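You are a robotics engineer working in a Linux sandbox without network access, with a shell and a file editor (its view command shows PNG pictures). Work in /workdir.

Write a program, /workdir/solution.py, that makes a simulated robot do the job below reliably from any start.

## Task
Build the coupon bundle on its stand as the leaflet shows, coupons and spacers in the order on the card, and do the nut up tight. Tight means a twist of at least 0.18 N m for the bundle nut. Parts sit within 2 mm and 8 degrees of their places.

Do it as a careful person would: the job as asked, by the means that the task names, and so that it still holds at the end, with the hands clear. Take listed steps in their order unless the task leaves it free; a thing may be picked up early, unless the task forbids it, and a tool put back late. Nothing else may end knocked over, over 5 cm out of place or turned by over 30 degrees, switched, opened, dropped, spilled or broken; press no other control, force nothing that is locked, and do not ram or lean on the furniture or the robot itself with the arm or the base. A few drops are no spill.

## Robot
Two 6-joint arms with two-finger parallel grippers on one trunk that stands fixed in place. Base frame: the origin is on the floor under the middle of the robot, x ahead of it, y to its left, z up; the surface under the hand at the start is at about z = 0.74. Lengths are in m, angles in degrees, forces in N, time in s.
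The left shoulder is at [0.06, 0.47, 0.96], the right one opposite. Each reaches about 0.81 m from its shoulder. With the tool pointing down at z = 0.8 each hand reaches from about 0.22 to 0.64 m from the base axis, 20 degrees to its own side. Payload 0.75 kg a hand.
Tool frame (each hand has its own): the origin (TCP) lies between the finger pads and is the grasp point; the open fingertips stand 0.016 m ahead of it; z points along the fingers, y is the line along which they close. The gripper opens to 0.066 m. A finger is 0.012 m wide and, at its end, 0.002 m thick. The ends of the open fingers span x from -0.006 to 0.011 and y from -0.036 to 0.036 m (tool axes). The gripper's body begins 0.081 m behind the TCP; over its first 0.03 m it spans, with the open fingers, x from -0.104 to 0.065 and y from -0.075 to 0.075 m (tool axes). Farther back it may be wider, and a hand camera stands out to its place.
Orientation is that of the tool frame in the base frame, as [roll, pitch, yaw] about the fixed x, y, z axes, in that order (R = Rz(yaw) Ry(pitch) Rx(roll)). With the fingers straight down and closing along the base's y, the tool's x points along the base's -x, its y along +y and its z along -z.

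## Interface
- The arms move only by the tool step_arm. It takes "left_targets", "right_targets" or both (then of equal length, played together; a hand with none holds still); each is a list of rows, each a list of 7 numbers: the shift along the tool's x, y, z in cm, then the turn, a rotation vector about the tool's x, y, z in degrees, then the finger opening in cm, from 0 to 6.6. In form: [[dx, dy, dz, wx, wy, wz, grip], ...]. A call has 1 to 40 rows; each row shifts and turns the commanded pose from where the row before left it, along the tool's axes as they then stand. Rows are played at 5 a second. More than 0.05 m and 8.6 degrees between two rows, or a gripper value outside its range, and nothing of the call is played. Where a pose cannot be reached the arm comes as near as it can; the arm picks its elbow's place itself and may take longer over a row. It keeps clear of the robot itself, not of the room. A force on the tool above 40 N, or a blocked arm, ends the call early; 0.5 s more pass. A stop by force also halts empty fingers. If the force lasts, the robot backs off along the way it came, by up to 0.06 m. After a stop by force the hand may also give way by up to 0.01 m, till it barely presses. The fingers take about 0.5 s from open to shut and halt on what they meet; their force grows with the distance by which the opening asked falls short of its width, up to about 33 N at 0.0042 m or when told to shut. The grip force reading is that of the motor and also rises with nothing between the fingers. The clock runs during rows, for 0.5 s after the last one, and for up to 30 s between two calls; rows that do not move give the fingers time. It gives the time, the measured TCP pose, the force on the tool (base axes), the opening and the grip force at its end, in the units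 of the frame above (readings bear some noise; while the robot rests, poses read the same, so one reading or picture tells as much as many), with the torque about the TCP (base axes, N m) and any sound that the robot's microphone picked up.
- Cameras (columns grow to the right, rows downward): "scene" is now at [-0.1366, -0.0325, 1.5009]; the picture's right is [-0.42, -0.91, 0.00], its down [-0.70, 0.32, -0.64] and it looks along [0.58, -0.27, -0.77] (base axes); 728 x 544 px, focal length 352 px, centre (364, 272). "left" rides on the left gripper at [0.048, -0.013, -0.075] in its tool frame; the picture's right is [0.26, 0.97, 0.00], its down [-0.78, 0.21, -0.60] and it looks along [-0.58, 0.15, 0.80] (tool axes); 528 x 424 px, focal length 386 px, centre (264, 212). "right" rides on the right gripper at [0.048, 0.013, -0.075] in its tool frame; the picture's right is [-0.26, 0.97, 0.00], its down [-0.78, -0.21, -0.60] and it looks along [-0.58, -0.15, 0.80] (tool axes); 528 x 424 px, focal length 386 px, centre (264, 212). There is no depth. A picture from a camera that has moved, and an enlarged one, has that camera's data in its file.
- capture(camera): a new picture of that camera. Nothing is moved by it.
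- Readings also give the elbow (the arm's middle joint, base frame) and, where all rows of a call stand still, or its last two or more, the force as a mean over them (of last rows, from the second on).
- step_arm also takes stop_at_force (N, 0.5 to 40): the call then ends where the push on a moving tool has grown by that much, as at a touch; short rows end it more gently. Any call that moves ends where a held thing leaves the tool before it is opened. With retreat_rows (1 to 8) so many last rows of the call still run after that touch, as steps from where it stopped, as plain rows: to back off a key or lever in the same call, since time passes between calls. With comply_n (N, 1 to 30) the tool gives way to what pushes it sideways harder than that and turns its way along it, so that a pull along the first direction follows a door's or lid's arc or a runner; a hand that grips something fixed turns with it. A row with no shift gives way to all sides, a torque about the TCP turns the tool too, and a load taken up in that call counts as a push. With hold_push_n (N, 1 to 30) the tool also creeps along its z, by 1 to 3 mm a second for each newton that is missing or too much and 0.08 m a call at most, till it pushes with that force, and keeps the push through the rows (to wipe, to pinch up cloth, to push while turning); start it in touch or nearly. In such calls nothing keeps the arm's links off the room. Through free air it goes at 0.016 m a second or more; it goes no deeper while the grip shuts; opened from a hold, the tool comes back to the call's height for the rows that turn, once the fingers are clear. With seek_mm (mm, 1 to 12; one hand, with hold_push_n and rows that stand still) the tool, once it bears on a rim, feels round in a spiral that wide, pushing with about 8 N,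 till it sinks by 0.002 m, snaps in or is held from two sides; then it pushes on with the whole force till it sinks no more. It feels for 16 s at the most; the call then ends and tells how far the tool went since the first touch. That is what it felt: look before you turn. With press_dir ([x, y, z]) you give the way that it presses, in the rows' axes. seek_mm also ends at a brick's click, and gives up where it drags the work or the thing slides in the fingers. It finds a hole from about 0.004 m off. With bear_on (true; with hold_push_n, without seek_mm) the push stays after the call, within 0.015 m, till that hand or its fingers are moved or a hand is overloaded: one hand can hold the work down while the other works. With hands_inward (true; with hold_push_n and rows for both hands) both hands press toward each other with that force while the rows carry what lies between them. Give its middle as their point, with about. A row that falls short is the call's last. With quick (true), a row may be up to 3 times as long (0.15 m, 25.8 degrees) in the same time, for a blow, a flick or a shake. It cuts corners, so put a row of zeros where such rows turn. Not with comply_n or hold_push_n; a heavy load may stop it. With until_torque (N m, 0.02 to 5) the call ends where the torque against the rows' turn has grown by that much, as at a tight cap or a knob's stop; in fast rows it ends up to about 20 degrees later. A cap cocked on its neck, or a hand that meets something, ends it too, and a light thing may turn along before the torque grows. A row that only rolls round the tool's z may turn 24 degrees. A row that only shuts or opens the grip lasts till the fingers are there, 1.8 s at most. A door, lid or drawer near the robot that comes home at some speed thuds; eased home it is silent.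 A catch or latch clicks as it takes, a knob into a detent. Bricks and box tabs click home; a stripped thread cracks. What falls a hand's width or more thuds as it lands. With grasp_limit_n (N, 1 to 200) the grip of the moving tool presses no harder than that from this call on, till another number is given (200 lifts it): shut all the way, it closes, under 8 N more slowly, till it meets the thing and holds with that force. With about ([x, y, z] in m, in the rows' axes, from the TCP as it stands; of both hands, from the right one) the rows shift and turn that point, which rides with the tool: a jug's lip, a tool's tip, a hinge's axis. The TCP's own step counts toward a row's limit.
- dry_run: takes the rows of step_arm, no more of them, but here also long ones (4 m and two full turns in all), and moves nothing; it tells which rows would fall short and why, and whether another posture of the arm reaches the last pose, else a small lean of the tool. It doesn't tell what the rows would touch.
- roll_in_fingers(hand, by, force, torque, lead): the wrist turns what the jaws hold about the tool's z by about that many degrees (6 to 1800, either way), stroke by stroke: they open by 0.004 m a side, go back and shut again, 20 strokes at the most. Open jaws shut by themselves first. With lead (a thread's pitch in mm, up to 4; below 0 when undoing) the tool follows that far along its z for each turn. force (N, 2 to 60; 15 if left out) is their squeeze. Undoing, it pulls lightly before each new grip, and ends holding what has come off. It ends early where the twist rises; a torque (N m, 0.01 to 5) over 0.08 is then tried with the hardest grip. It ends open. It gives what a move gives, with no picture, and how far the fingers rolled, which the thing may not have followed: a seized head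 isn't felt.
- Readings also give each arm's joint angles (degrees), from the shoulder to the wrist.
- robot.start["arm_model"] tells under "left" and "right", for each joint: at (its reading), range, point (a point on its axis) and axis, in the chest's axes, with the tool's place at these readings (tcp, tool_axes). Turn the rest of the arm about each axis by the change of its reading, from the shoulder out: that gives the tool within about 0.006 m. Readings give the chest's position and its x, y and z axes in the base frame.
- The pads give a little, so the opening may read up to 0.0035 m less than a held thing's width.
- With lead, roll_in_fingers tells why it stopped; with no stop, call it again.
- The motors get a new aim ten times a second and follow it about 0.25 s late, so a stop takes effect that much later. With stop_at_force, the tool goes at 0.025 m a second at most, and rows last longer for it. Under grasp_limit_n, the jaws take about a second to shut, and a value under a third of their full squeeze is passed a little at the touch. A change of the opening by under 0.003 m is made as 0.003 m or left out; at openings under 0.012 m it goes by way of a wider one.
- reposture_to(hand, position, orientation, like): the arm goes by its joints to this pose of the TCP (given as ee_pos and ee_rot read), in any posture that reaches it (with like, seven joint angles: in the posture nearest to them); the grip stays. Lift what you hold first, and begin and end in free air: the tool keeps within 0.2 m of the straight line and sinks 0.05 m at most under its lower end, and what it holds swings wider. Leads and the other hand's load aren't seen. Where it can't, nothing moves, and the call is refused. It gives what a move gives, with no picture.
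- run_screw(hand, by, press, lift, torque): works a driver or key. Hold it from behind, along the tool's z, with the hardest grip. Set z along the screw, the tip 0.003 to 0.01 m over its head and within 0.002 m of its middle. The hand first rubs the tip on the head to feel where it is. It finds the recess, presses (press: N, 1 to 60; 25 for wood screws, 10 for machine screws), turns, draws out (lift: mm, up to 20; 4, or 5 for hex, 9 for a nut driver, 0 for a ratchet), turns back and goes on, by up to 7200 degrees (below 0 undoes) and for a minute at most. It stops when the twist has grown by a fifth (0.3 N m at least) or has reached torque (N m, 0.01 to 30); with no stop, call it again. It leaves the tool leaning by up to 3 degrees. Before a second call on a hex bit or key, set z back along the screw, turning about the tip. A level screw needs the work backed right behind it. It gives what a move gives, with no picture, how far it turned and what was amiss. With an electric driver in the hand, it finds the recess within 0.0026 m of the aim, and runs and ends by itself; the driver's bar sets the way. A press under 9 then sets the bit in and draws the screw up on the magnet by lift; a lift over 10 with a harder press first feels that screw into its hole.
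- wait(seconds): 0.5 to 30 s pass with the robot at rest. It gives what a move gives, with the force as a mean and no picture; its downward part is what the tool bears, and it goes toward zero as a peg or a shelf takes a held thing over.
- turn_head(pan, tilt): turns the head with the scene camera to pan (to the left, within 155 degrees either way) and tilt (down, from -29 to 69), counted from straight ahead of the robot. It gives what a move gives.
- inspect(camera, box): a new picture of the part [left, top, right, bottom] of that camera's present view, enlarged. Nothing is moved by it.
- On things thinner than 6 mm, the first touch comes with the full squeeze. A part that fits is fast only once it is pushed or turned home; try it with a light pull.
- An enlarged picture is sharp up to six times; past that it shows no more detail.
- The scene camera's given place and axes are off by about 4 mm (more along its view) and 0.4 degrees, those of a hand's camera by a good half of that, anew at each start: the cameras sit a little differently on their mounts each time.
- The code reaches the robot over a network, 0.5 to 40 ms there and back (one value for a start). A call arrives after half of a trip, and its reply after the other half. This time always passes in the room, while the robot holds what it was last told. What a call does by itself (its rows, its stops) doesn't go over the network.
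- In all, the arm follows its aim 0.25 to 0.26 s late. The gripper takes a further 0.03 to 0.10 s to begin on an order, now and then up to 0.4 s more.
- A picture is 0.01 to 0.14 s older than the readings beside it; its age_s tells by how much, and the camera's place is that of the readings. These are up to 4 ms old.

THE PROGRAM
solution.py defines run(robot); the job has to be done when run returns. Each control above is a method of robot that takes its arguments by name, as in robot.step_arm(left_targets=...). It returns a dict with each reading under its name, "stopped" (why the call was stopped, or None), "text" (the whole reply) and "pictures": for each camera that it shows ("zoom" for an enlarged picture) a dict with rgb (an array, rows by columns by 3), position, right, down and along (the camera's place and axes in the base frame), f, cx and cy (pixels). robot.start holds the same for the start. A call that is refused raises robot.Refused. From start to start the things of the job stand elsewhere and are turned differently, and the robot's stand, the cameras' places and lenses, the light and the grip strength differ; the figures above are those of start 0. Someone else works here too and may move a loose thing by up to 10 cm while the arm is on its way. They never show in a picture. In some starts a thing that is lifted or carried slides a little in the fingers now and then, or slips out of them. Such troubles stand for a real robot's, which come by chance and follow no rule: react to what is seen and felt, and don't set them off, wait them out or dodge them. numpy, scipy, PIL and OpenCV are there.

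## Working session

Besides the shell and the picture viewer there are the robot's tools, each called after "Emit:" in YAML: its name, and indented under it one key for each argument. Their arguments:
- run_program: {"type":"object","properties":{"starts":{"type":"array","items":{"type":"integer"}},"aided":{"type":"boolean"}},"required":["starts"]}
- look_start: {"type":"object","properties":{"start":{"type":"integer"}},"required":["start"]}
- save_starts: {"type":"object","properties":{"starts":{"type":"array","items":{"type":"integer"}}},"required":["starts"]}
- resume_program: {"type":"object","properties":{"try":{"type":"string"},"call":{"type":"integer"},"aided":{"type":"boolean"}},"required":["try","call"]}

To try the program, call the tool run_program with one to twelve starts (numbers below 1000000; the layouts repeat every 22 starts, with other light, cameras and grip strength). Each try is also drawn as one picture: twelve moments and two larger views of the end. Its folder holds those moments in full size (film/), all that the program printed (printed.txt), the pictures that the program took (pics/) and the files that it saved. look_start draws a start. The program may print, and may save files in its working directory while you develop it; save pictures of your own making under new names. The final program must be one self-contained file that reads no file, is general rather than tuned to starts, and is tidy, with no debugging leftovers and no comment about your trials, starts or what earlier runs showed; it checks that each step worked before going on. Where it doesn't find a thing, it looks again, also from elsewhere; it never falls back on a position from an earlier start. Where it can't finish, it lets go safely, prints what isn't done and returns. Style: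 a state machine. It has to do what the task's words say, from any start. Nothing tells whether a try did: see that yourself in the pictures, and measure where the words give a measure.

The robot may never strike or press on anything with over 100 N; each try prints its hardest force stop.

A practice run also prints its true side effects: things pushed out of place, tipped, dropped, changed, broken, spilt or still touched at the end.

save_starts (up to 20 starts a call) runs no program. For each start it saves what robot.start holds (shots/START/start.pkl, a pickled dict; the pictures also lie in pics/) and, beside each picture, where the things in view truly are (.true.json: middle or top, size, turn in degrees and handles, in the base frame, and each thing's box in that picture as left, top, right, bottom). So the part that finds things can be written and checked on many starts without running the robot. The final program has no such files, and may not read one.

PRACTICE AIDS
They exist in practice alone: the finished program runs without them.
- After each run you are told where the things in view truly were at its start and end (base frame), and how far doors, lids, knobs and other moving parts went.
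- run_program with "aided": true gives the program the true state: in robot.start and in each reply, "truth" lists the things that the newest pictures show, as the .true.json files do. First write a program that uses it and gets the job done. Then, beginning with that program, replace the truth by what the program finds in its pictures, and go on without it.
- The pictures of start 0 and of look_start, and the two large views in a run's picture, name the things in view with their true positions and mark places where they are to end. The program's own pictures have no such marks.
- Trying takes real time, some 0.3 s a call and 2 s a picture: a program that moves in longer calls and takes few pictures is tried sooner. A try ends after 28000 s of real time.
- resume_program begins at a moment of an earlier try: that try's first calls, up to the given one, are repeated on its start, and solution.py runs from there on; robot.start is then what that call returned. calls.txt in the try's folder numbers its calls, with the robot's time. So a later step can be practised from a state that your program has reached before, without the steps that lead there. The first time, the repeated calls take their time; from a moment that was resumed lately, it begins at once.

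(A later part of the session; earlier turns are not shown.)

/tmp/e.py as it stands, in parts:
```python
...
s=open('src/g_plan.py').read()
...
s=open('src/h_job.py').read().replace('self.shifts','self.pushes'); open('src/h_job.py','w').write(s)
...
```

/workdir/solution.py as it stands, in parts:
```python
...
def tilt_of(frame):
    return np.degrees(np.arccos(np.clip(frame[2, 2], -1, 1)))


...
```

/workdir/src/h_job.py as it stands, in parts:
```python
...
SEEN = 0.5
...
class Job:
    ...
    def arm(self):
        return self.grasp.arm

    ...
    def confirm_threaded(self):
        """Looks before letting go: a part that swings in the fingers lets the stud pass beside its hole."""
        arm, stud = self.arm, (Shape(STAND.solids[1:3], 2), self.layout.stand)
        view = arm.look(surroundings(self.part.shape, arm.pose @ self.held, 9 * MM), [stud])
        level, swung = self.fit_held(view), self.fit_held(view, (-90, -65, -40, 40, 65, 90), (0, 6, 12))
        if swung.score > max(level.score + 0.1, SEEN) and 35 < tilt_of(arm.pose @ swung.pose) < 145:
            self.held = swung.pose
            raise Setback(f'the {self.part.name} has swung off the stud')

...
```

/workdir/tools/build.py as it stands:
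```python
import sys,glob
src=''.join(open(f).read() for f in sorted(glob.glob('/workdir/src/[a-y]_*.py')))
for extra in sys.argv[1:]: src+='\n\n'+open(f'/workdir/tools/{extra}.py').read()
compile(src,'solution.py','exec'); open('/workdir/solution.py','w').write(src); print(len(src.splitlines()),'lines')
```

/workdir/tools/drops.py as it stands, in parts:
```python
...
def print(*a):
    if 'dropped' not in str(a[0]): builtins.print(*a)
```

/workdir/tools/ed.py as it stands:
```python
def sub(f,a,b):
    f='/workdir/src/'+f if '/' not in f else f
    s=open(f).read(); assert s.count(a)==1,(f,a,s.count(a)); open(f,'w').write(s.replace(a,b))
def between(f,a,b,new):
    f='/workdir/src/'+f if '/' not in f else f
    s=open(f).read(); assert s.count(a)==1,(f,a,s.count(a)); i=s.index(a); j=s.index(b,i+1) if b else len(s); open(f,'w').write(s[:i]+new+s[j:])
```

```bash
cd /workdir; cat src/g_plan.py
```

```text
# ---------------------------------------------------------------- places and grasps

CARRY_HEIGHT = 0.04
STRAINED = 20   # the cost of a pose at the very end of an arm's reach


class Layout:
    """Where the things on the table are."""

    def __init__(self):
        self.stand, self.back = None, None
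        self.stack, self.parts, self.trays = [], [], []

    @property
    def shapes(self):
        return tuple(part.shape for part in self.stack)

    @property
    def bundle(self):
        return loaded_stand(self.shapes)

    @property
    def stack_height(self):
        return FOOT + sum(part.shape.height for part in self.stack)

    def slide(self, offset, around=None):
        """Moves all but the stand by a level offset, by which the head's camera has been found wrong, or only what is around a place."""
        for place in [part.pose[:2, 3] for part in self.parts] + [frame[:2, 3] for _, frame in self.trays] + list(self.back):
            place += offset * (1 if around is None else np.clip((0.3 - norm(place - around)) / 0.18, 0, 1))

    def loose(self, but):
        return [(part.shape, part.pose) for part in self.parts if part is not but]

    def firm(self, but):
        return [(PLINTH, shift(0, 0, TABLE))] + ([] if but is STAND or self.stand is None else [(self.bundle, self.stand)])

    def obstacles(self, but=None):
        """All that rises above the table and the trays."""
        return self.loose(but) + self.firm(but)

    def in_front(self, points, margin):
        """Whether points keep a margin from the things along the back of the table."""
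        x, y, z = np.transpose(points)
        return np.all(x < np.interp(y, self.back[:, 1], self.back[:, 0]) + 0.1 * (z - TABLE) - margin)

    def has_room(self, tool, opening, margin, but, slack=0.0):
        """Whether the gripper keeps a margin from all but one thing, or less by a slack from parts and trays. It may come right down on these."""
        hand = gripper(round(opening / MM))
        points = apply(tool, hand.skeleton)
        return (points[:, 2].min() > TABLE - 2 * MM and self.in_front(points, margin)
                and clearance(hand, tool, self.firm(but)) > margin
                and clearance(hand, shift(0, 0, margin) @ tool, self.trays) > margin - slack - 0.1 * MM
                and clearance(hand, tool, self.loose(but)) > margin - slack)

    def is_free(self, shape, frame, margin, but):
        return clearance(shape, frame, self.obstacles(but) + self.trays) > margin and not tray_under(self.trays, frame)


class Grasp:
    """A way to hold a thing: which of its like poses is gripped, the tool's pose on that, and where it is put down."""

    def __init__(self, arm, twin, grip, opening, cost, goal=None):
        self.arm, self.twin, self.grip, self.opening, self.cost, self.goal = arm, twin, grip, opening, cost, goal

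    def tool(self, frame):
        return frame @ self.twin @ self.grip

    def outlook(self, frame):
        """The pose from which the thing is looked at before it is taken."""
        return steeper(self.tool(frame), 44) @ shift(0.015, 0, -0.055)

    def has_room(self, layout, frame, margin, but, slack):
        """Whether there is room for the hand to look, to come down and to close."""
        tool = self.tool(frame)
        return (layout.has_room(tool, self.opening, margin, but, slack) and layout.has_room(self.outlook(frame), WIDE, margin, but)
                and all(layout.has_room(tool, self.opening - way * MM, 2 * MM, but, slack / 3) for way in (7, 14)))


def grip_pose(lean, low):
    """The tool on a thing at the origin, closing along x and leaning toward -y, with its lowest corner at a height."""
    sine = np.sin(np.radians(lean))
    height = low + (5 - 3.6 * abs(sine)) * abs(sine) * MM
    return shift(0, 0, height) @ turn('z', 90) @ DOWN @ turn('y', -lean) @ shift(-(3.4 + 3.6 * sine) * MM, 0, -16 * MM)


def middle_grip(lean, shape):
    """The same for a thing that lies on its side or its head: the fingertips reach a little past its middle."""
    return shift(0, 0, shape.height / 2) @ turn('z', 90) @ DOWN @ turn('y', -lean) @ shift(-3.5 * MM, 0, -12 * MM)


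def steeper(tool, lean):
    """A tool's pose, turned so that it leans over its camera by no more than an angle."""
    return tool @ turn('y', max(-np.degrees(np.arcsin(tool[2, 0])) - lean, 0))


def viewpoint(target, yaw, lean, height):
    """The tool's pose at a height above a point that lies in the middle of its camera's view."""
    rotation = turn('z', yaw) @ DOWN @ turn('y', -lean)
    ray, camera = apply(rotation, (-0.48, 0, 0.88)), apply(rotation, (0.048, 0, -0.075))
    return shift(target + ray * (height + camera[2]) / ray[2] - camera) @ rotation


def under_tip(stand):
    """The upright pose of the stand that has the stud's tip at the same place."""
    return upright(*(apply(stand, STAND.height * UP) - STAND.height * UP), yaw_of(stand))


def set_down(stand):
    """The same, on the table."""
    return upright(*under_tip(stand)[:2, 3], TABLE, yaw_of(stand))


def stud_outlook(stand, tool):
    """The pose near a threading pose from which the stud's top shows beside the held part."""
    return steeper(pose(tool[:3, :3], apply(stand, STAND.height * UP)), 20) @ shift(-0.006, 0, -0.064)


def strain(arm, frames):
    """How awkward some poses are for an arm. It is infinite if one is out of reach."""
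    worst = 0.0
    for frame in frames:
        joints, spare = arm.chain.posture(frame)
        if spare < 0.4:
            return np.inf
        stretch = norm(apply(frame, arm.chain.wrist) - arm.chain.shoulder)
        worst = max(worst, 0.3 * joints[5] ** 2 + 0.5 * joints[3] ** 2 + 50 * max(stretch - 0.56, 0) + STRAINED * (spare < 1))
    return worst


class Planner:
    """Chooses grasps. Repeated setbacks shuffle the choice a little, so that the next attempt differs."""

    def __init__(self, arms, layout, setbacks):
        self.arms, self.layout, self.setbacks = arms, layout, setbacks
        self.dice = np.random.default_rng(0)

    def ranked(self, grasps, frame, but, slack=0.0):
        """The grasps that are in reach and have room, the best first."""
        for grasp in grasps:
            tool = grasp.tool(frame)
            grasp.cost += strain(grasp.arm, [tool, grasp.outlook(frame)]) + 8 * abs(tool[2, 1]) + len(self.setbacks[1:7]) * self.dice.random()
        tight = []
        for grasp in sorted((grasp for grasp in grasps if grasp.cost < np.inf), key=lambda grasp: grasp.cost):
            if grasp.has_room(self.layout, frame, 10 * MM, but, slack):
                yield grasp
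            else:
                tight.append(grasp)
        yield from (grasp for grasp in tight if grasp.has_room(self.layout, frame, 4 * MM, but, slack))

    def grasps(self, part, arm, grip, cost):
        """One grip on each of a part's like poses."""
        sides = [np.eye(4)] + [shift(0, 0, part.shape.height) @ turn('x', 180)] * int(tilt_of(part.pose) > 60 and part.shape is not NUT)
        opening = min(np.ptp(apply(inv(grip), part.shape.corners)[:, 1]) + 14 * MM, WIDE)
        return [Grasp(arm, side @ turn('z', yaw), grip, opening, cost) for side in sides for yaw in range(0, 360, 15 if part.round else 180)]

    def depth(self, part):
        """How high above a part's underside the fingers should end. After a setback, a plate may lie on another one."""
        if part.round:
            return 4 * MM if part.shape is NUT or tilt_of(part.pose) > 10 else MM
        return -3 * MM if part.pose[2, 3] > TABLE + RIBS - 4 * MM and not self.setbacks else 0.3 * MM

    def stud_grips(self, part):
        """The (arm, grip, cost) with which a part can be put on the stud."""
        stand, low = self.layout.stand, self.depth(part)
        if part.shape is NUT:
            grips = [(shift(0, 0, low) @ turn('z', 90) @ DOWN @ shift(0, 0, -16 * MM), 0)]
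        elif part.shape is SPACER:
            grips = [(grip_pose(lean, low), lean / 12) for lean in (14, 20, 27, 34, 41, 47)]
        else:
            grips = [(grip_pose(lean, low), abs(lean - 10) / 12) for lean in (-20, -10, 0, 10, 20, 30, 40)]
        for arm, (grip, cost) in itertools.product(self.arms, grips):
            tools = [stand @ shift(0, 0, z) @ grip for z in (0.13, max(self.layout.stack_height, 0.05))]
            cost += strain(arm, tools + [stud_outlook(stand, tools[0])])
            if cost < STRAINED:
                yield arm, grip, cost

    def threading(self, part, slack=0.0):
        """A grasp with which one arm can take a part and put it on the stud, or None."""
        grasps = [grasp for way in self.stud_grips(part) for grasp in self.grasps(part, *way)]
        return next(self.ranked(grasps, part.pose, part, slack), None)

    def relay_grasps(self, part, slack):
        """The best grasps on a part, whatever they are good for, and of each grip only two."""
        grasps, counts = [], collections.Counter()
        leans = (-25, -10, 5, 20, 33, 45, 49, 53) + (60, 75, 90, 135, -60, -75, -90, -135) * int(part.round and tilt_of(part.pose) > 30)
        spots = [np.eye(4)] + [shift(x * MM, 0, 0) @ turn('z', 90) for x in (0, -15, 15) if not part.round]
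        for arm, lean, spot in itertools.product(self.arms, leans, spots):
            grip = grip_pose(lean, self.depth(part)) if abs(lean) < 60 else middle_grip(lean, part.shape)
            if abs(lean) <= 90 or tilt_of(part.pose) > 120:
                grasps += self.grasps(part, arm, spot @ grip, abs(lean - 10) / 12 + 100 * abs(spot[0, 3]))
        for grasp in self.ranked(grasps, part.pose, part, slack):
            counts[id(grasp.grip)] += 1
            if counts[id(grasp.grip)] <= 2:
                yield grasp

    def relay_spots(self, part, carrier):
        """Free places to which an arm might bring a part for the arms that reach the stud, the likeliest first."""
        layout, takers = self.layout, {arm for arm, _, _ in self.stud_grips(part)} or self.arms

        def cost(spot):
            stretches = np.array([carrier.distance(spot) - 0.5, min(arm.distance(spot) for arm in takers) - 0.52, 0.15 - apart(spot, layout.stand)])
            return apart(spot, part.pose) + apart(spot, layout.stand) + stretches.clip(0, None) @ [4, 8, 6]

        spots = [upright(x, y, TABLE) for x in np.arange(0.31, 0.53, 0.04) for y in np.arange(-0.4, 0.41, 0.04)]
        return (spot for spot in sorted(spots, key=cost) if carrier.distance(spot) > 0.3 and layout.is_free(END_PLATE, spot, 0.035, part))

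    def relay(self, part, slack):
        """A grasp with which a part can be put down where a threading grasp gets at it, or None."""
        for grasp in itertools.islice(self.relay_grasps(part, slack), 10):
            tipped = self.tipped(part.shape, grasp.grip)
            for spot in itertools.islice(self.relay_spots(part, grasp.arm), 0, 12, 2):
                for yaw in (0, 45, -45, 90, -90, 180):
                    level = spot @ turn('z', grasp.arm.bearing(spot) + yaw - yaw_of(tipped @ grasp.grip @ DOWN))
                    tools = [shift(0, 0, z) @ level @ tipped @ grasp.grip for z in (4 * MM, 0.04)]
                    if strain(grasp.arm, tools) < STRAINED and self.layout.has_room(tools[0], grasp.opening, 10 * MM, part):
                        onward = self.threading(Thing(part.name, level))
                        if onward and onward.cost < STRAINED:
                            grasp.goal = level @ tipped
                            return grasp
                        if part.round:
                            break
        return None

    @staticmethod
    def tipped(shape, grip):
        """The pose on the table in which a part is let go so that the hand stays above the table. From there it falls flat."""
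        lean = np.degrees(np.arctan2(grip[1, 2], -grip[2, 2]))
        frame = turn('x', np.clip(lean, -45, 53) - lean)
        return shift(0, 0, -apply(frame, shape.corners)[:, 2].min()) @ frame

    def taking(self, part):
        """The best way to take a part and whether it is a sure one. The last resort disregards trays and other parts."""
        for slack in (0.0, 3 * MM, 7 * MM, np.inf):
            grasp = self.threading(part, slack)
            if not grasp or grasp.cost >= STRAINED:
                grasp = self.relay(part, slack) or grasp
            if grasp:
                break
        return grasp, slack == 0

    def work_spots(self):
        """Free places for the stand between the two arms, the roomiest first."""
        spots = [upright(x, y, TABLE, -90) for x in (0.255, 0.27, 0.29, 0.31, 0.33) for y in np.arange(-0.06, 0.061, 0.02)]
        room = lambda spot: min([apart(part.pose, spot) for part in self.layout.parts] + [0.15])
        stretch = lambda spot: max(*(arm.distance(spot) - 0.55 for arm in self.arms), 0)
        spots.sort(key=lambda spot: 0.5 * abs(spot[1, 3]) + 0.3 * abs(spot[0, 3] - 0.3) + 2 * stretch(spot) - room(spot))
        return [spot for spot in spots if self.layout.is_free(STAND, spot, 0.015, STAND)]

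    def handover_spots(self, arm):
        """Free places near the other arm to which an arm can swing the stand, the nearest to it first."""
        other, waist = self.arms[self.arms[0] is arm], shift(arm.chain.shoulder)
        spots = [waist @ turn('z', angle) @ inv(waist) @ set_down(self.layout.stand) for angle in range(-90, 91, 2)]
        spots = [spot for spot in spots if spot[0, 3] > 0.25 and other.distance(spot) < 0.51]
        return [spot for spot in sorted(spots, key=other.distance) if self.layout.is_free(STAND, spot, 0.015, STAND)]

    def can_carry(self, grasp, spot):
        """Whether a grasp gets the stand to a spot. Far out, the shoulder holds its weight but cannot raise it."""
        arm, stand = grasp.arm, set_down(self.layout.stand)
        first, last = (arm.raised(grasp.tool(frame), CARRY_HEIGHT) if strain(arm, [grasp.tool(frame)]) < np.inf else frame for frame in (stand, spot))
        if strain(arm, [first, last, grasp.outlook(spot)]) > 5:
            return False
        if arm.distance(stand) > 0.5 and arm.chain.inverse(last)[1] < arm.chain.inverse(first)[1] - 0.01:
            return False
        return all(self.layout.has_room(frame, 30 * MM, 10 * MM, STAND) for frame in arm.arc(first, last)[::2] + [grasp.tool(spot)])

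    def carrying(self):
        """A grasp on the stud that brings the stand to a work spot, or else within the other arm's easy reach."""
        grasps = [Grasp(arm, turn('z', yaw), grip_pose(lean, 0.105), 26 * MM, lean / 12)
                  for arm, lean, yaw in itertools.product(self.arms, (0, 12, 22, 30, 38, 45), range(0, 360, 15))]
        grasps = list(itertools.islice(self.ranked(grasps, self.layout.stand, STAND), 40))
        for spots in (dict.fromkeys(self.arms, self.work_spots()[:4]), {arm: self.handover_spots(arm)[:3] for arm in self.arms}):
            for grasp in grasps:
                grasp.goal = next((spot for spot in spots[grasp.arm] if self.can_carry(grasp, spot)), None)
                if grasp.goal is not None:
                    return grasp
        return None

    def pushing(self, parts):
        """A place for both fingertips behind an end of the stand's foot, from which they push it along and away from some parts."""
        layout, grasps = self.layout, []
        for way, length in itertools.product((0, 180), (0.13, 0.09)):
            along_foot = lambda share: layout.stand @ turn('z', way) @ shift(share * length, 0, 0) @ turn('z', -way)
            goal = along_foot(1)
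            if all(layout.is_free(STAND, spot, 3 * MM, STAND) for spot in (along_foot(0.7), goal)):
                cost = 30 * abs(goal[1, 3]) - 60 * min([apart(part.pose, goal) for part in parts] + [length])
                for arm, lean, aside in itertools.product(self.arms, (22, 32, 42), (0, -8, 8)):
                    grip = shift(-0.06, aside * MM, 0) @ turn('z', -90) @ grip_pose(lean, 7 * MM)
                    grasps.append(Grasp(arm, turn('z', way), grip, 0.034, cost + lean / 12 + abs(aside) / 8, goal))
        return next((grasp for grasp in self.ranked(grasps, layout.stand, None)
                     if strain(grasp.arm, [grasp.tool(grasp.goal)]) < np.inf and grasp.has_room(layout, grasp.goal, 4 * MM, STAND, 0.0)), None)
```

```bash
cd /workdir; python3 - <<'E'
exec(open('tools/ed.py').read())
p='src/h_job.py'; s=open(p).read()
a="""        if swung.score > max(level.score + 0.1, SEEN) and 35 < tilt_of(arm.pose @ swung.pose) < 145:
"""
b="""        if swung.score > max(level.score + 0.1, SEEN) and swung.support > level.support and 35 < tilt_of(arm.pose @ swung.pose) < 145:
"""
assert s.count(a)==1
open(p,'w').write(s.replace(a,b))
E
python3 tools/build.py; cp solution.py final_045.py; rm -rf src_bak_045; cp -r src src_bak_045
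python3 -m pyflakes solution.py 2>&1 | head; grep -n "print(\|open(\|pickle\|truth\|TODO\|debug" solution.py; grep -n -i "start [0-9]\|trial\|earlier\|try " solution.py | head; python3 -c "import solution; print('ok')"; awk '{ if (length($0)>m) m=length($0) } END {print m}' solution.py; cat src/d_survey.py
```

```text
1978 lines
python3.13: No module named pyflakes
1974:        print(f'Not done: {self.setbacks[-1]}. Still to be stacked: {missing or "nothing"}. The nut is not known to be tight.')
ok
150


# ---------------------------------------------------------------- finding things on the table

# A tint is a colour's lightness, redness and yellowness, in logarithms and counted from the table's.
TINT = np.float32([[1 / 3, 1 / 3, 1 / 3], [1, -1, 0], [0.5, 0.5, -1]]).T
PLATE_TINTS = {'red': (-0.6, 0.89, 0.37), 'orange': (-0.49, 0.51, 0.63), 'brown': (-1.04, 0.28, 0.43), 'gold': (-0.27, 0.11, 0.72),
               'blue': (-0.73, -0.51, -0.88), 'black': (-1.41, -0.09, -0.25), 'silver': (0.13, -0.08, -0.21)}
SPACER_TINTS = {'white': (0.37, -0.07, -0.17), 'gold': (-0.33, 0.11, 0.67), 'grey': (-0.44, -0.1, -0.24)}
STAND_TINT, BOARD_TINT, RACK_TINT, PAPER_TINT = (-0.12, -0.09, -0.2), (-0.84, -0.11, -0.25), (-0.3, -0.33, -0.15), (0.05, -0.05, -0.11)
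FLAT = (8, 8, 0.5, 0.5, 0.5, 6)


def unlike(tints, tint, lightness=0.35):
    return norm((np.asarray(tints) - tint) * [lightness, 1, 1], axis=-1)


def likest(tint, table):
    return min(table, key=lambda name: unlike(tint, table[name]))


def morph(mask, *steps):
    """Grows (by a positive number of pixels) or shrinks a mask, step by step."""
    mask = mask.astype(np.uint8)
    for step in steps:
        disc = cv2.getStructuringElement(cv2.MORPH_ELLIPSE, (2 * abs(step) + 1,) * 2)
        mask = (cv2.dilate if step > 0 else cv2.erode)(mask, disc)
    return mask > 0


class Thing:
    """A loose part. A doubtful one was seen as a patch of colour, but its shape did not fit."""

    def __init__(self, name, frame, doubtful=False):
        self.name, self.pose, self.doubtful = name, frame, doubtful
        self.examined = False

    @property
    def shape(self):
        return shape_of(self.name)

    @property
    def round(self):
        return self.shape in (SPACER, NUT)


class Overview:
    """The table from straight above, a millimetre to a pixel, joined from views that share an eye and show the whole or a bit of it."""

    CORNER, SIZE = np.array([0.17, -0.76]), (690, 1300)

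    def __init__(self, views, whole):
        self.views, self.eye = views, views[0].eye
        self.x, self.y = np.meshgrid(*(start + MM * np.arange(size) for start, size in zip(self.CORNER, self.SIZE)))
        image, margin = np.zeros((*self.x.shape, 3), np.float32), np.zeros(self.x.shape)
        for view in views:
            pixels = view.pixels(np.dstack([self.x, self.y, np.full(self.x.shape, TABLE)]))
            inner = np.minimum(pixels, view.size - 1 - pixels).min(-1)
            image[inner > margin] = view.sample(pixels)[inner > margin] @ TINT
            margin = np.maximum(margin, inner)
        image = cv2.GaussianBlur(image, (0, 0), 0.8)
        self.seen = morph((margin > 0) & ~self.covered(views[0].blockers), -4)
        near = self.seen & (self.x < 0.62)
        self.ground = np.median(image[near if near.any() else margin >= 0], axis=0)
        bare = np.float32(self.seen & (unlike(image, self.ground, 0.1) < 0.08))[..., None]
        spread = lambda values: cv2.blur(cv2.blur(values, (81, 81)), (81, 81))
        self.tints = image - self.ground
        self.level = spread(self.tints * bare) / (spread(bare)[..., None] + 0.01)
        self.tints -= self.level
        self.oddness = unlike(self.tints, 0, 0.1)
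        self.beyond = self.surroundings() if whole else ~self.seen

    def surroundings(self):
        """What is off the table or stands along its back. A glass shows only as the ring round its bottom."""
        solid = np.uint8(morph((self.oddness > 0.085) | ~self.seen, 3, -2))
        for outline in cv2.findContours(solid, cv2.RETR_LIST, cv2.CHAIN_APPROX_SIMPLE)[0]:
            if 3000 < cv2.contourArea(outline) < 9000 and cv2.minEnclosingCircle(outline)[1] < 55:
                cv2.fillPoly(solid, [outline], 1)
        labels = cv2.connectedComponents(np.uint8(morph(solid, -11, 10)))[1]
        return np.isin(labels, np.r_[labels[0], labels[-1], labels[:, 0], labels[:, -70:].ravel()]) & (labels > 0)

    def cells(self, points):
        """Where points show in the overview."""
        rays = np.atleast_2d(points) - self.eye
        return np.int32(np.round(((self.eye + rays * (TABLE - self.eye[2]) / rays[:, 2:].clip(None, -MM))[:, :2] - self.CORNER) / MM))

    def cell(self, point):
        return tuple(self.cells(point)[0].clip(0, np.subtract(self.SIZE, 1))[::-1])

    def covered(self, things):
        mask = np.zeros(self.x.shape, np.uint8)
        for shape, frame in things:
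            for solid in shape.solids:
                cv2.fillConvexPoly(mask, cv2.convexHull(self.cells(apply(frame, solid.corners))), 1)
        return mask > 0

    def view_of(self, point):
        return max(self.views, key=lambda view: np.minimum(view.pixels(point), view.size - view.pixels(point)).min())

    def patches(self, mask, areas, height):
        """The middle and yaw of each patch whose area (in mm) is in a range, taken as lying at a height, and its outline."""
        for outline in cv2.findContours(np.uint8(mask), cv2.RETR_EXTERNAL, cv2.CHAIN_APPROX_SIMPLE)[0]:
            if areas[0] < cv2.contourArea(outline) < areas[1]:
                middle, (length, width), yaw = cv2.minAreaRect(outline)
                ray = np.r_[self.CORNER + MM * np.array(middle), TABLE] - self.eye
                x, y, _ = self.eye + ray * (1 + height / ray[2])
                yield upright(x, y, TABLE, yaw + 90 * (width > length)), outline

    def tint_at(self, points):
        view = self.view_of(points.mean(0))
        return np.median(view.sample(view.pixels(points)), axis=0) @ TINT - self.ground - self.level[self.cell(points.mean(0))]

    def back(self):
        """The line, as points (x, y), at which the things along the back of the table begin."""
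        starts = np.where(self.beyond & self.seen & (self.x > 0.3), self.x, 1.0).min(1)
        return np.c_[minimum_filter1d(np.where(starts > 0.5, starts, 1.0), 21), self.y[:, 0]]

    def stand(self, shape, expected, fallen):
        """The stand's fit, at a patch of steel or an expected pose. Under a stack, only the ends of its foot show as steel."""
        steel = (unlike(self.tints, STAND_TINT) < 0.1) & ~self.beyond
        masks = [morph(steel, 4, -10, 6)] + [morph(steel, -3, 40, -37)] * (len(shape.solids) > len(STAND.solids))
        frames = [frame for mask in masks for frame, _ in self.patches(mask, (1700, 9000), FOOT)] + expected

        def best(tilts, spread):
            guesses = lambda frame: [frame @ tilt @ turn('z', yaw) for tilt in tilts for yaw in range(0, 360, 12)]
            fits = [locate(self.view_of(frame[:3, 3] + 0.05 * UP), shape, guesses(frame), 0.025, spread, 6) for frame in frames]
            return max(fits, key=lambda fit: fit.score, default=Fit(np.eye(4)))

        fit = best([np.eye(4)], FLAT)
        if fallen:
            tilts = [shift(0, 0, tilt / 1.7 * MM) @ turn('zxz', (-way, tilt, way)) for tilt in (6, 12, 18) for way in range(0, 360, 45)]
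            other = best(tilts + [shift(0, 0, height) for height in (TRAY, RIBS)], (8, 8, 3, 4, 4, 6))
            if other.score > fit.score + 0.06 and is_askew(other.pose):
                return other
        return Fit(upright(*fit.pose[:2, 3], TABLE, yaw_of(fit.pose)), fit.score)

    def trays(self):
        dark = morph((unlike(self.tints, BOARD_TINT) < 0.1) & ~self.beyond, -15, 15)
        green = morph((unlike(self.tints, RACK_TINT, 0.1) < 0.12) & ~self.beyond, -1, 21, -20)
        return [(shape, frame) for shape, mask in ((BOARD, dark), (RACK, green))
                for frame, _ in self.patches(mask, (12000, 36000), TRAY / 2)]

    def fit_part(self, shape, frame, trays):
        """The fit of a part that lies level at a patch, on the table or on a tray."""
        if shape in (SPACER, NUT):
            guesses = [shift(0, 0, height) @ frame for height in {0, floor_height(trays, frame)}]
            return locate(self.view_of(frame[:3, 3]), shape, guesses, 0.01, FLAT)
        guesses = [shift(0, 0, plate_height(trays, frame)) @ frame @ turn('z', yaw) for yaw in (0, 90)]
        return locate(self.view_of(frame[:3, 3]), shape, guesses, 0.018, FLAT)

    def plates(self, trays, hidden):
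        for colour, tint in PLATE_TINTS.items():
            mask = morph((unlike(self.tints, tint) < 0.14) & ~hidden, 2, -5, 3)
            for frame, _ in self.patches(mask, (600, 2400), RIBS):
                fit = self.fit_part(shape_of(plate_name(colour)), frame, trays)
                frame = fit.pose if fit.score > 0.5 else shift(0, 0, plate_height(trays, frame)) @ frame
                yield Thing(plate_name(colour), frame, fit.score <= 0.5)

    def others(self, trays, hidden):
        """The spacers, the nut and any plate in odd light, from the patches that nothing else explains."""
        plain = (self.oddness < 0.1) | hidden
        for shape, frame in trays:
            area = self.covered([(shape, frame)])
            usual = np.median(self.tints[area & ~hidden], axis=0) if (area & ~hidden).any() else np.zeros(3)
            alike = (unlike(self.tints, usual, 0) < 0.2) & ((shape is RACK) | (self.tints[..., 0] < usual[0] + 0.12))
            plain |= alike & morph(area, 10)
        for frame, outline in self.patches(morph(~plain, 5, -8, 3), (60, 2400), TRAY):
            area, tints = cv2.contourArea(outline), self.tints[cv2.fillPoly(np.zeros(plain.shape, np.uint8), [outline], 1) > 0]
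            as_plate = plate_name(likest(np.median(tints, axis=0), PLATE_TINTS))
            sizes = {SPACER: area < 700, NUT: 200 < area < 1400, shape_of(as_plate): area > 500}
            fits = {shape: self.fit_part(shape, frame, trays) for shape, plausible in sizes.items() if plausible}
            shape = max(fits, key=lambda shape: fits[shape].score)
            doubtful = fits[shape].score <= 0.5
            if doubtful:
                shape = SPACER if area < 520 else NUT if area < 1000 else shape_of(as_plate)
                tint = np.median(tints[tints[:, 0] >= np.percentile(tints[:, 0], 60)], axis=0)
            else:
                frame, tint = fits[shape].pose, self.tint_at(apply(fits[shape].pose, circle(5.8, shape.height / MM)))
            name = {SPACER: f'{likest(tint, SPACER_TINTS)} spacer', NUT: 'nut'}.get(shape, as_plate)
            height = floor_height(trays, frame) if shape in (SPACER, NUT) else plate_height(trays, frame)
            yield Thing(name, upright(*frame[:2, 3], TABLE + height, yaw_of(frame)), doubtful)

    def hidden(self, things):
        """Where no part could be made out or reached, with some (shape, pose) pairs in the way."""
        hidden = morph(self.beyond | self.covered(things), 3) | (self.x > 0.77)
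        hidden[:25] = hidden[-25:] = True
        return hidden

    def parts(self, trays, hidden):
        plates = list(self.plates(trays, hidden))
        return plates + list(self.others(trays, hidden | morph(self.covered([(plate.shape, plate.pose) for plate in plates]), 3)))


def tray_under(trays, frame):
    above = lambda shape, place: (np.abs(apply(inv(place), frame[:3, 3]))[:2] < shape.corners.max(0)[:2]).all()
    return next((shape for shape, place in trays if above(shape, place)), None)


def floor_height(trays, frame):
    return TRAY if tray_under(trays, frame) else 0.0


def plate_height(trays, frame):
    return tray_under(trays, frame).height if tray_under(trays, frame) else 0.0


def read_card(view):
    """The parts' names from the foot up, read from the swatches between the card's two red bars, or None."""
    tints = view.image @ TINT
    bars = []
    for outline in cv2.findContours(np.uint8(morph(tints[..., 1] > 0.78, -1, 1)), cv2.RETR_EXTERNAL, cv2.CHAIN_APPROX_NONE)[0]:
        middle, (length, width), angle = cv2.minAreaRect(outline)
        angle = np.radians(wrap(angle + 90 * (width > length), 180))
        if max(length, width) > max(2.5 * min(length, width), 20):
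            bars.append((np.array(middle), max(length, width) * np.array([np.cos(angle), np.sin(angle)])))
    for (low, low_bar), (high, high_bar) in itertools.permutations(bars, 2):
        if not (3.2 * norm(low_bar) < low[1] - high[1] < 7 * norm(high_bar) and norm(high_bar - low_bar) < 0.4 * norm(high_bar)):
            continue
        share = np.linspace(0, 1, 15)[:, None]
        share = share / norm(high_bar) / (share / norm(high_bar) + (1 - share) / norm(low_bar))
        middles, across = low + share * (high - low), low_bar + share * (high_bar - low_bar)
        sample = lambda rows, *at: np.median([view.sample(middles[rows] + k * across[rows]) @ TINT for k in at], axis=0)
        paper = np.repeat(sample(slice(1, None, 2), -0.45, -0.35, 0.35, 0.45), [3] + [2] * 6, axis=0)
        swatches = sample(slice(None), -0.06, 0, 0.06) - paper + PAPER_TINT
        tables = [SPACER_TINTS if row % 2 else PLATE_TINTS for row in range(15)]
        colours = [likest(tint, table) for tint, table in zip(swatches, tables)]
        distinct = len(set(colours[::2])) == len(PLATE_TINTS)
        if distinct and all(unlike(tint, table[colour]) < 0.36 for tint, table, colour in zip(swatches, tables, colours)):
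            return [f'{colour} spacer' if row % 2 else plate_name(colour) for row, colour in enumerate(colours)]
    return None


def plate_name(colour):
    return 'red end plate' if colour == 'red' else f'{colour} coupon'


def shape_of(name):
    return {'plate': END_PLATE, 'coupon': COUPON, 'spacer': SPACER, 'nut': NUT}[name.split()[-1]]
```

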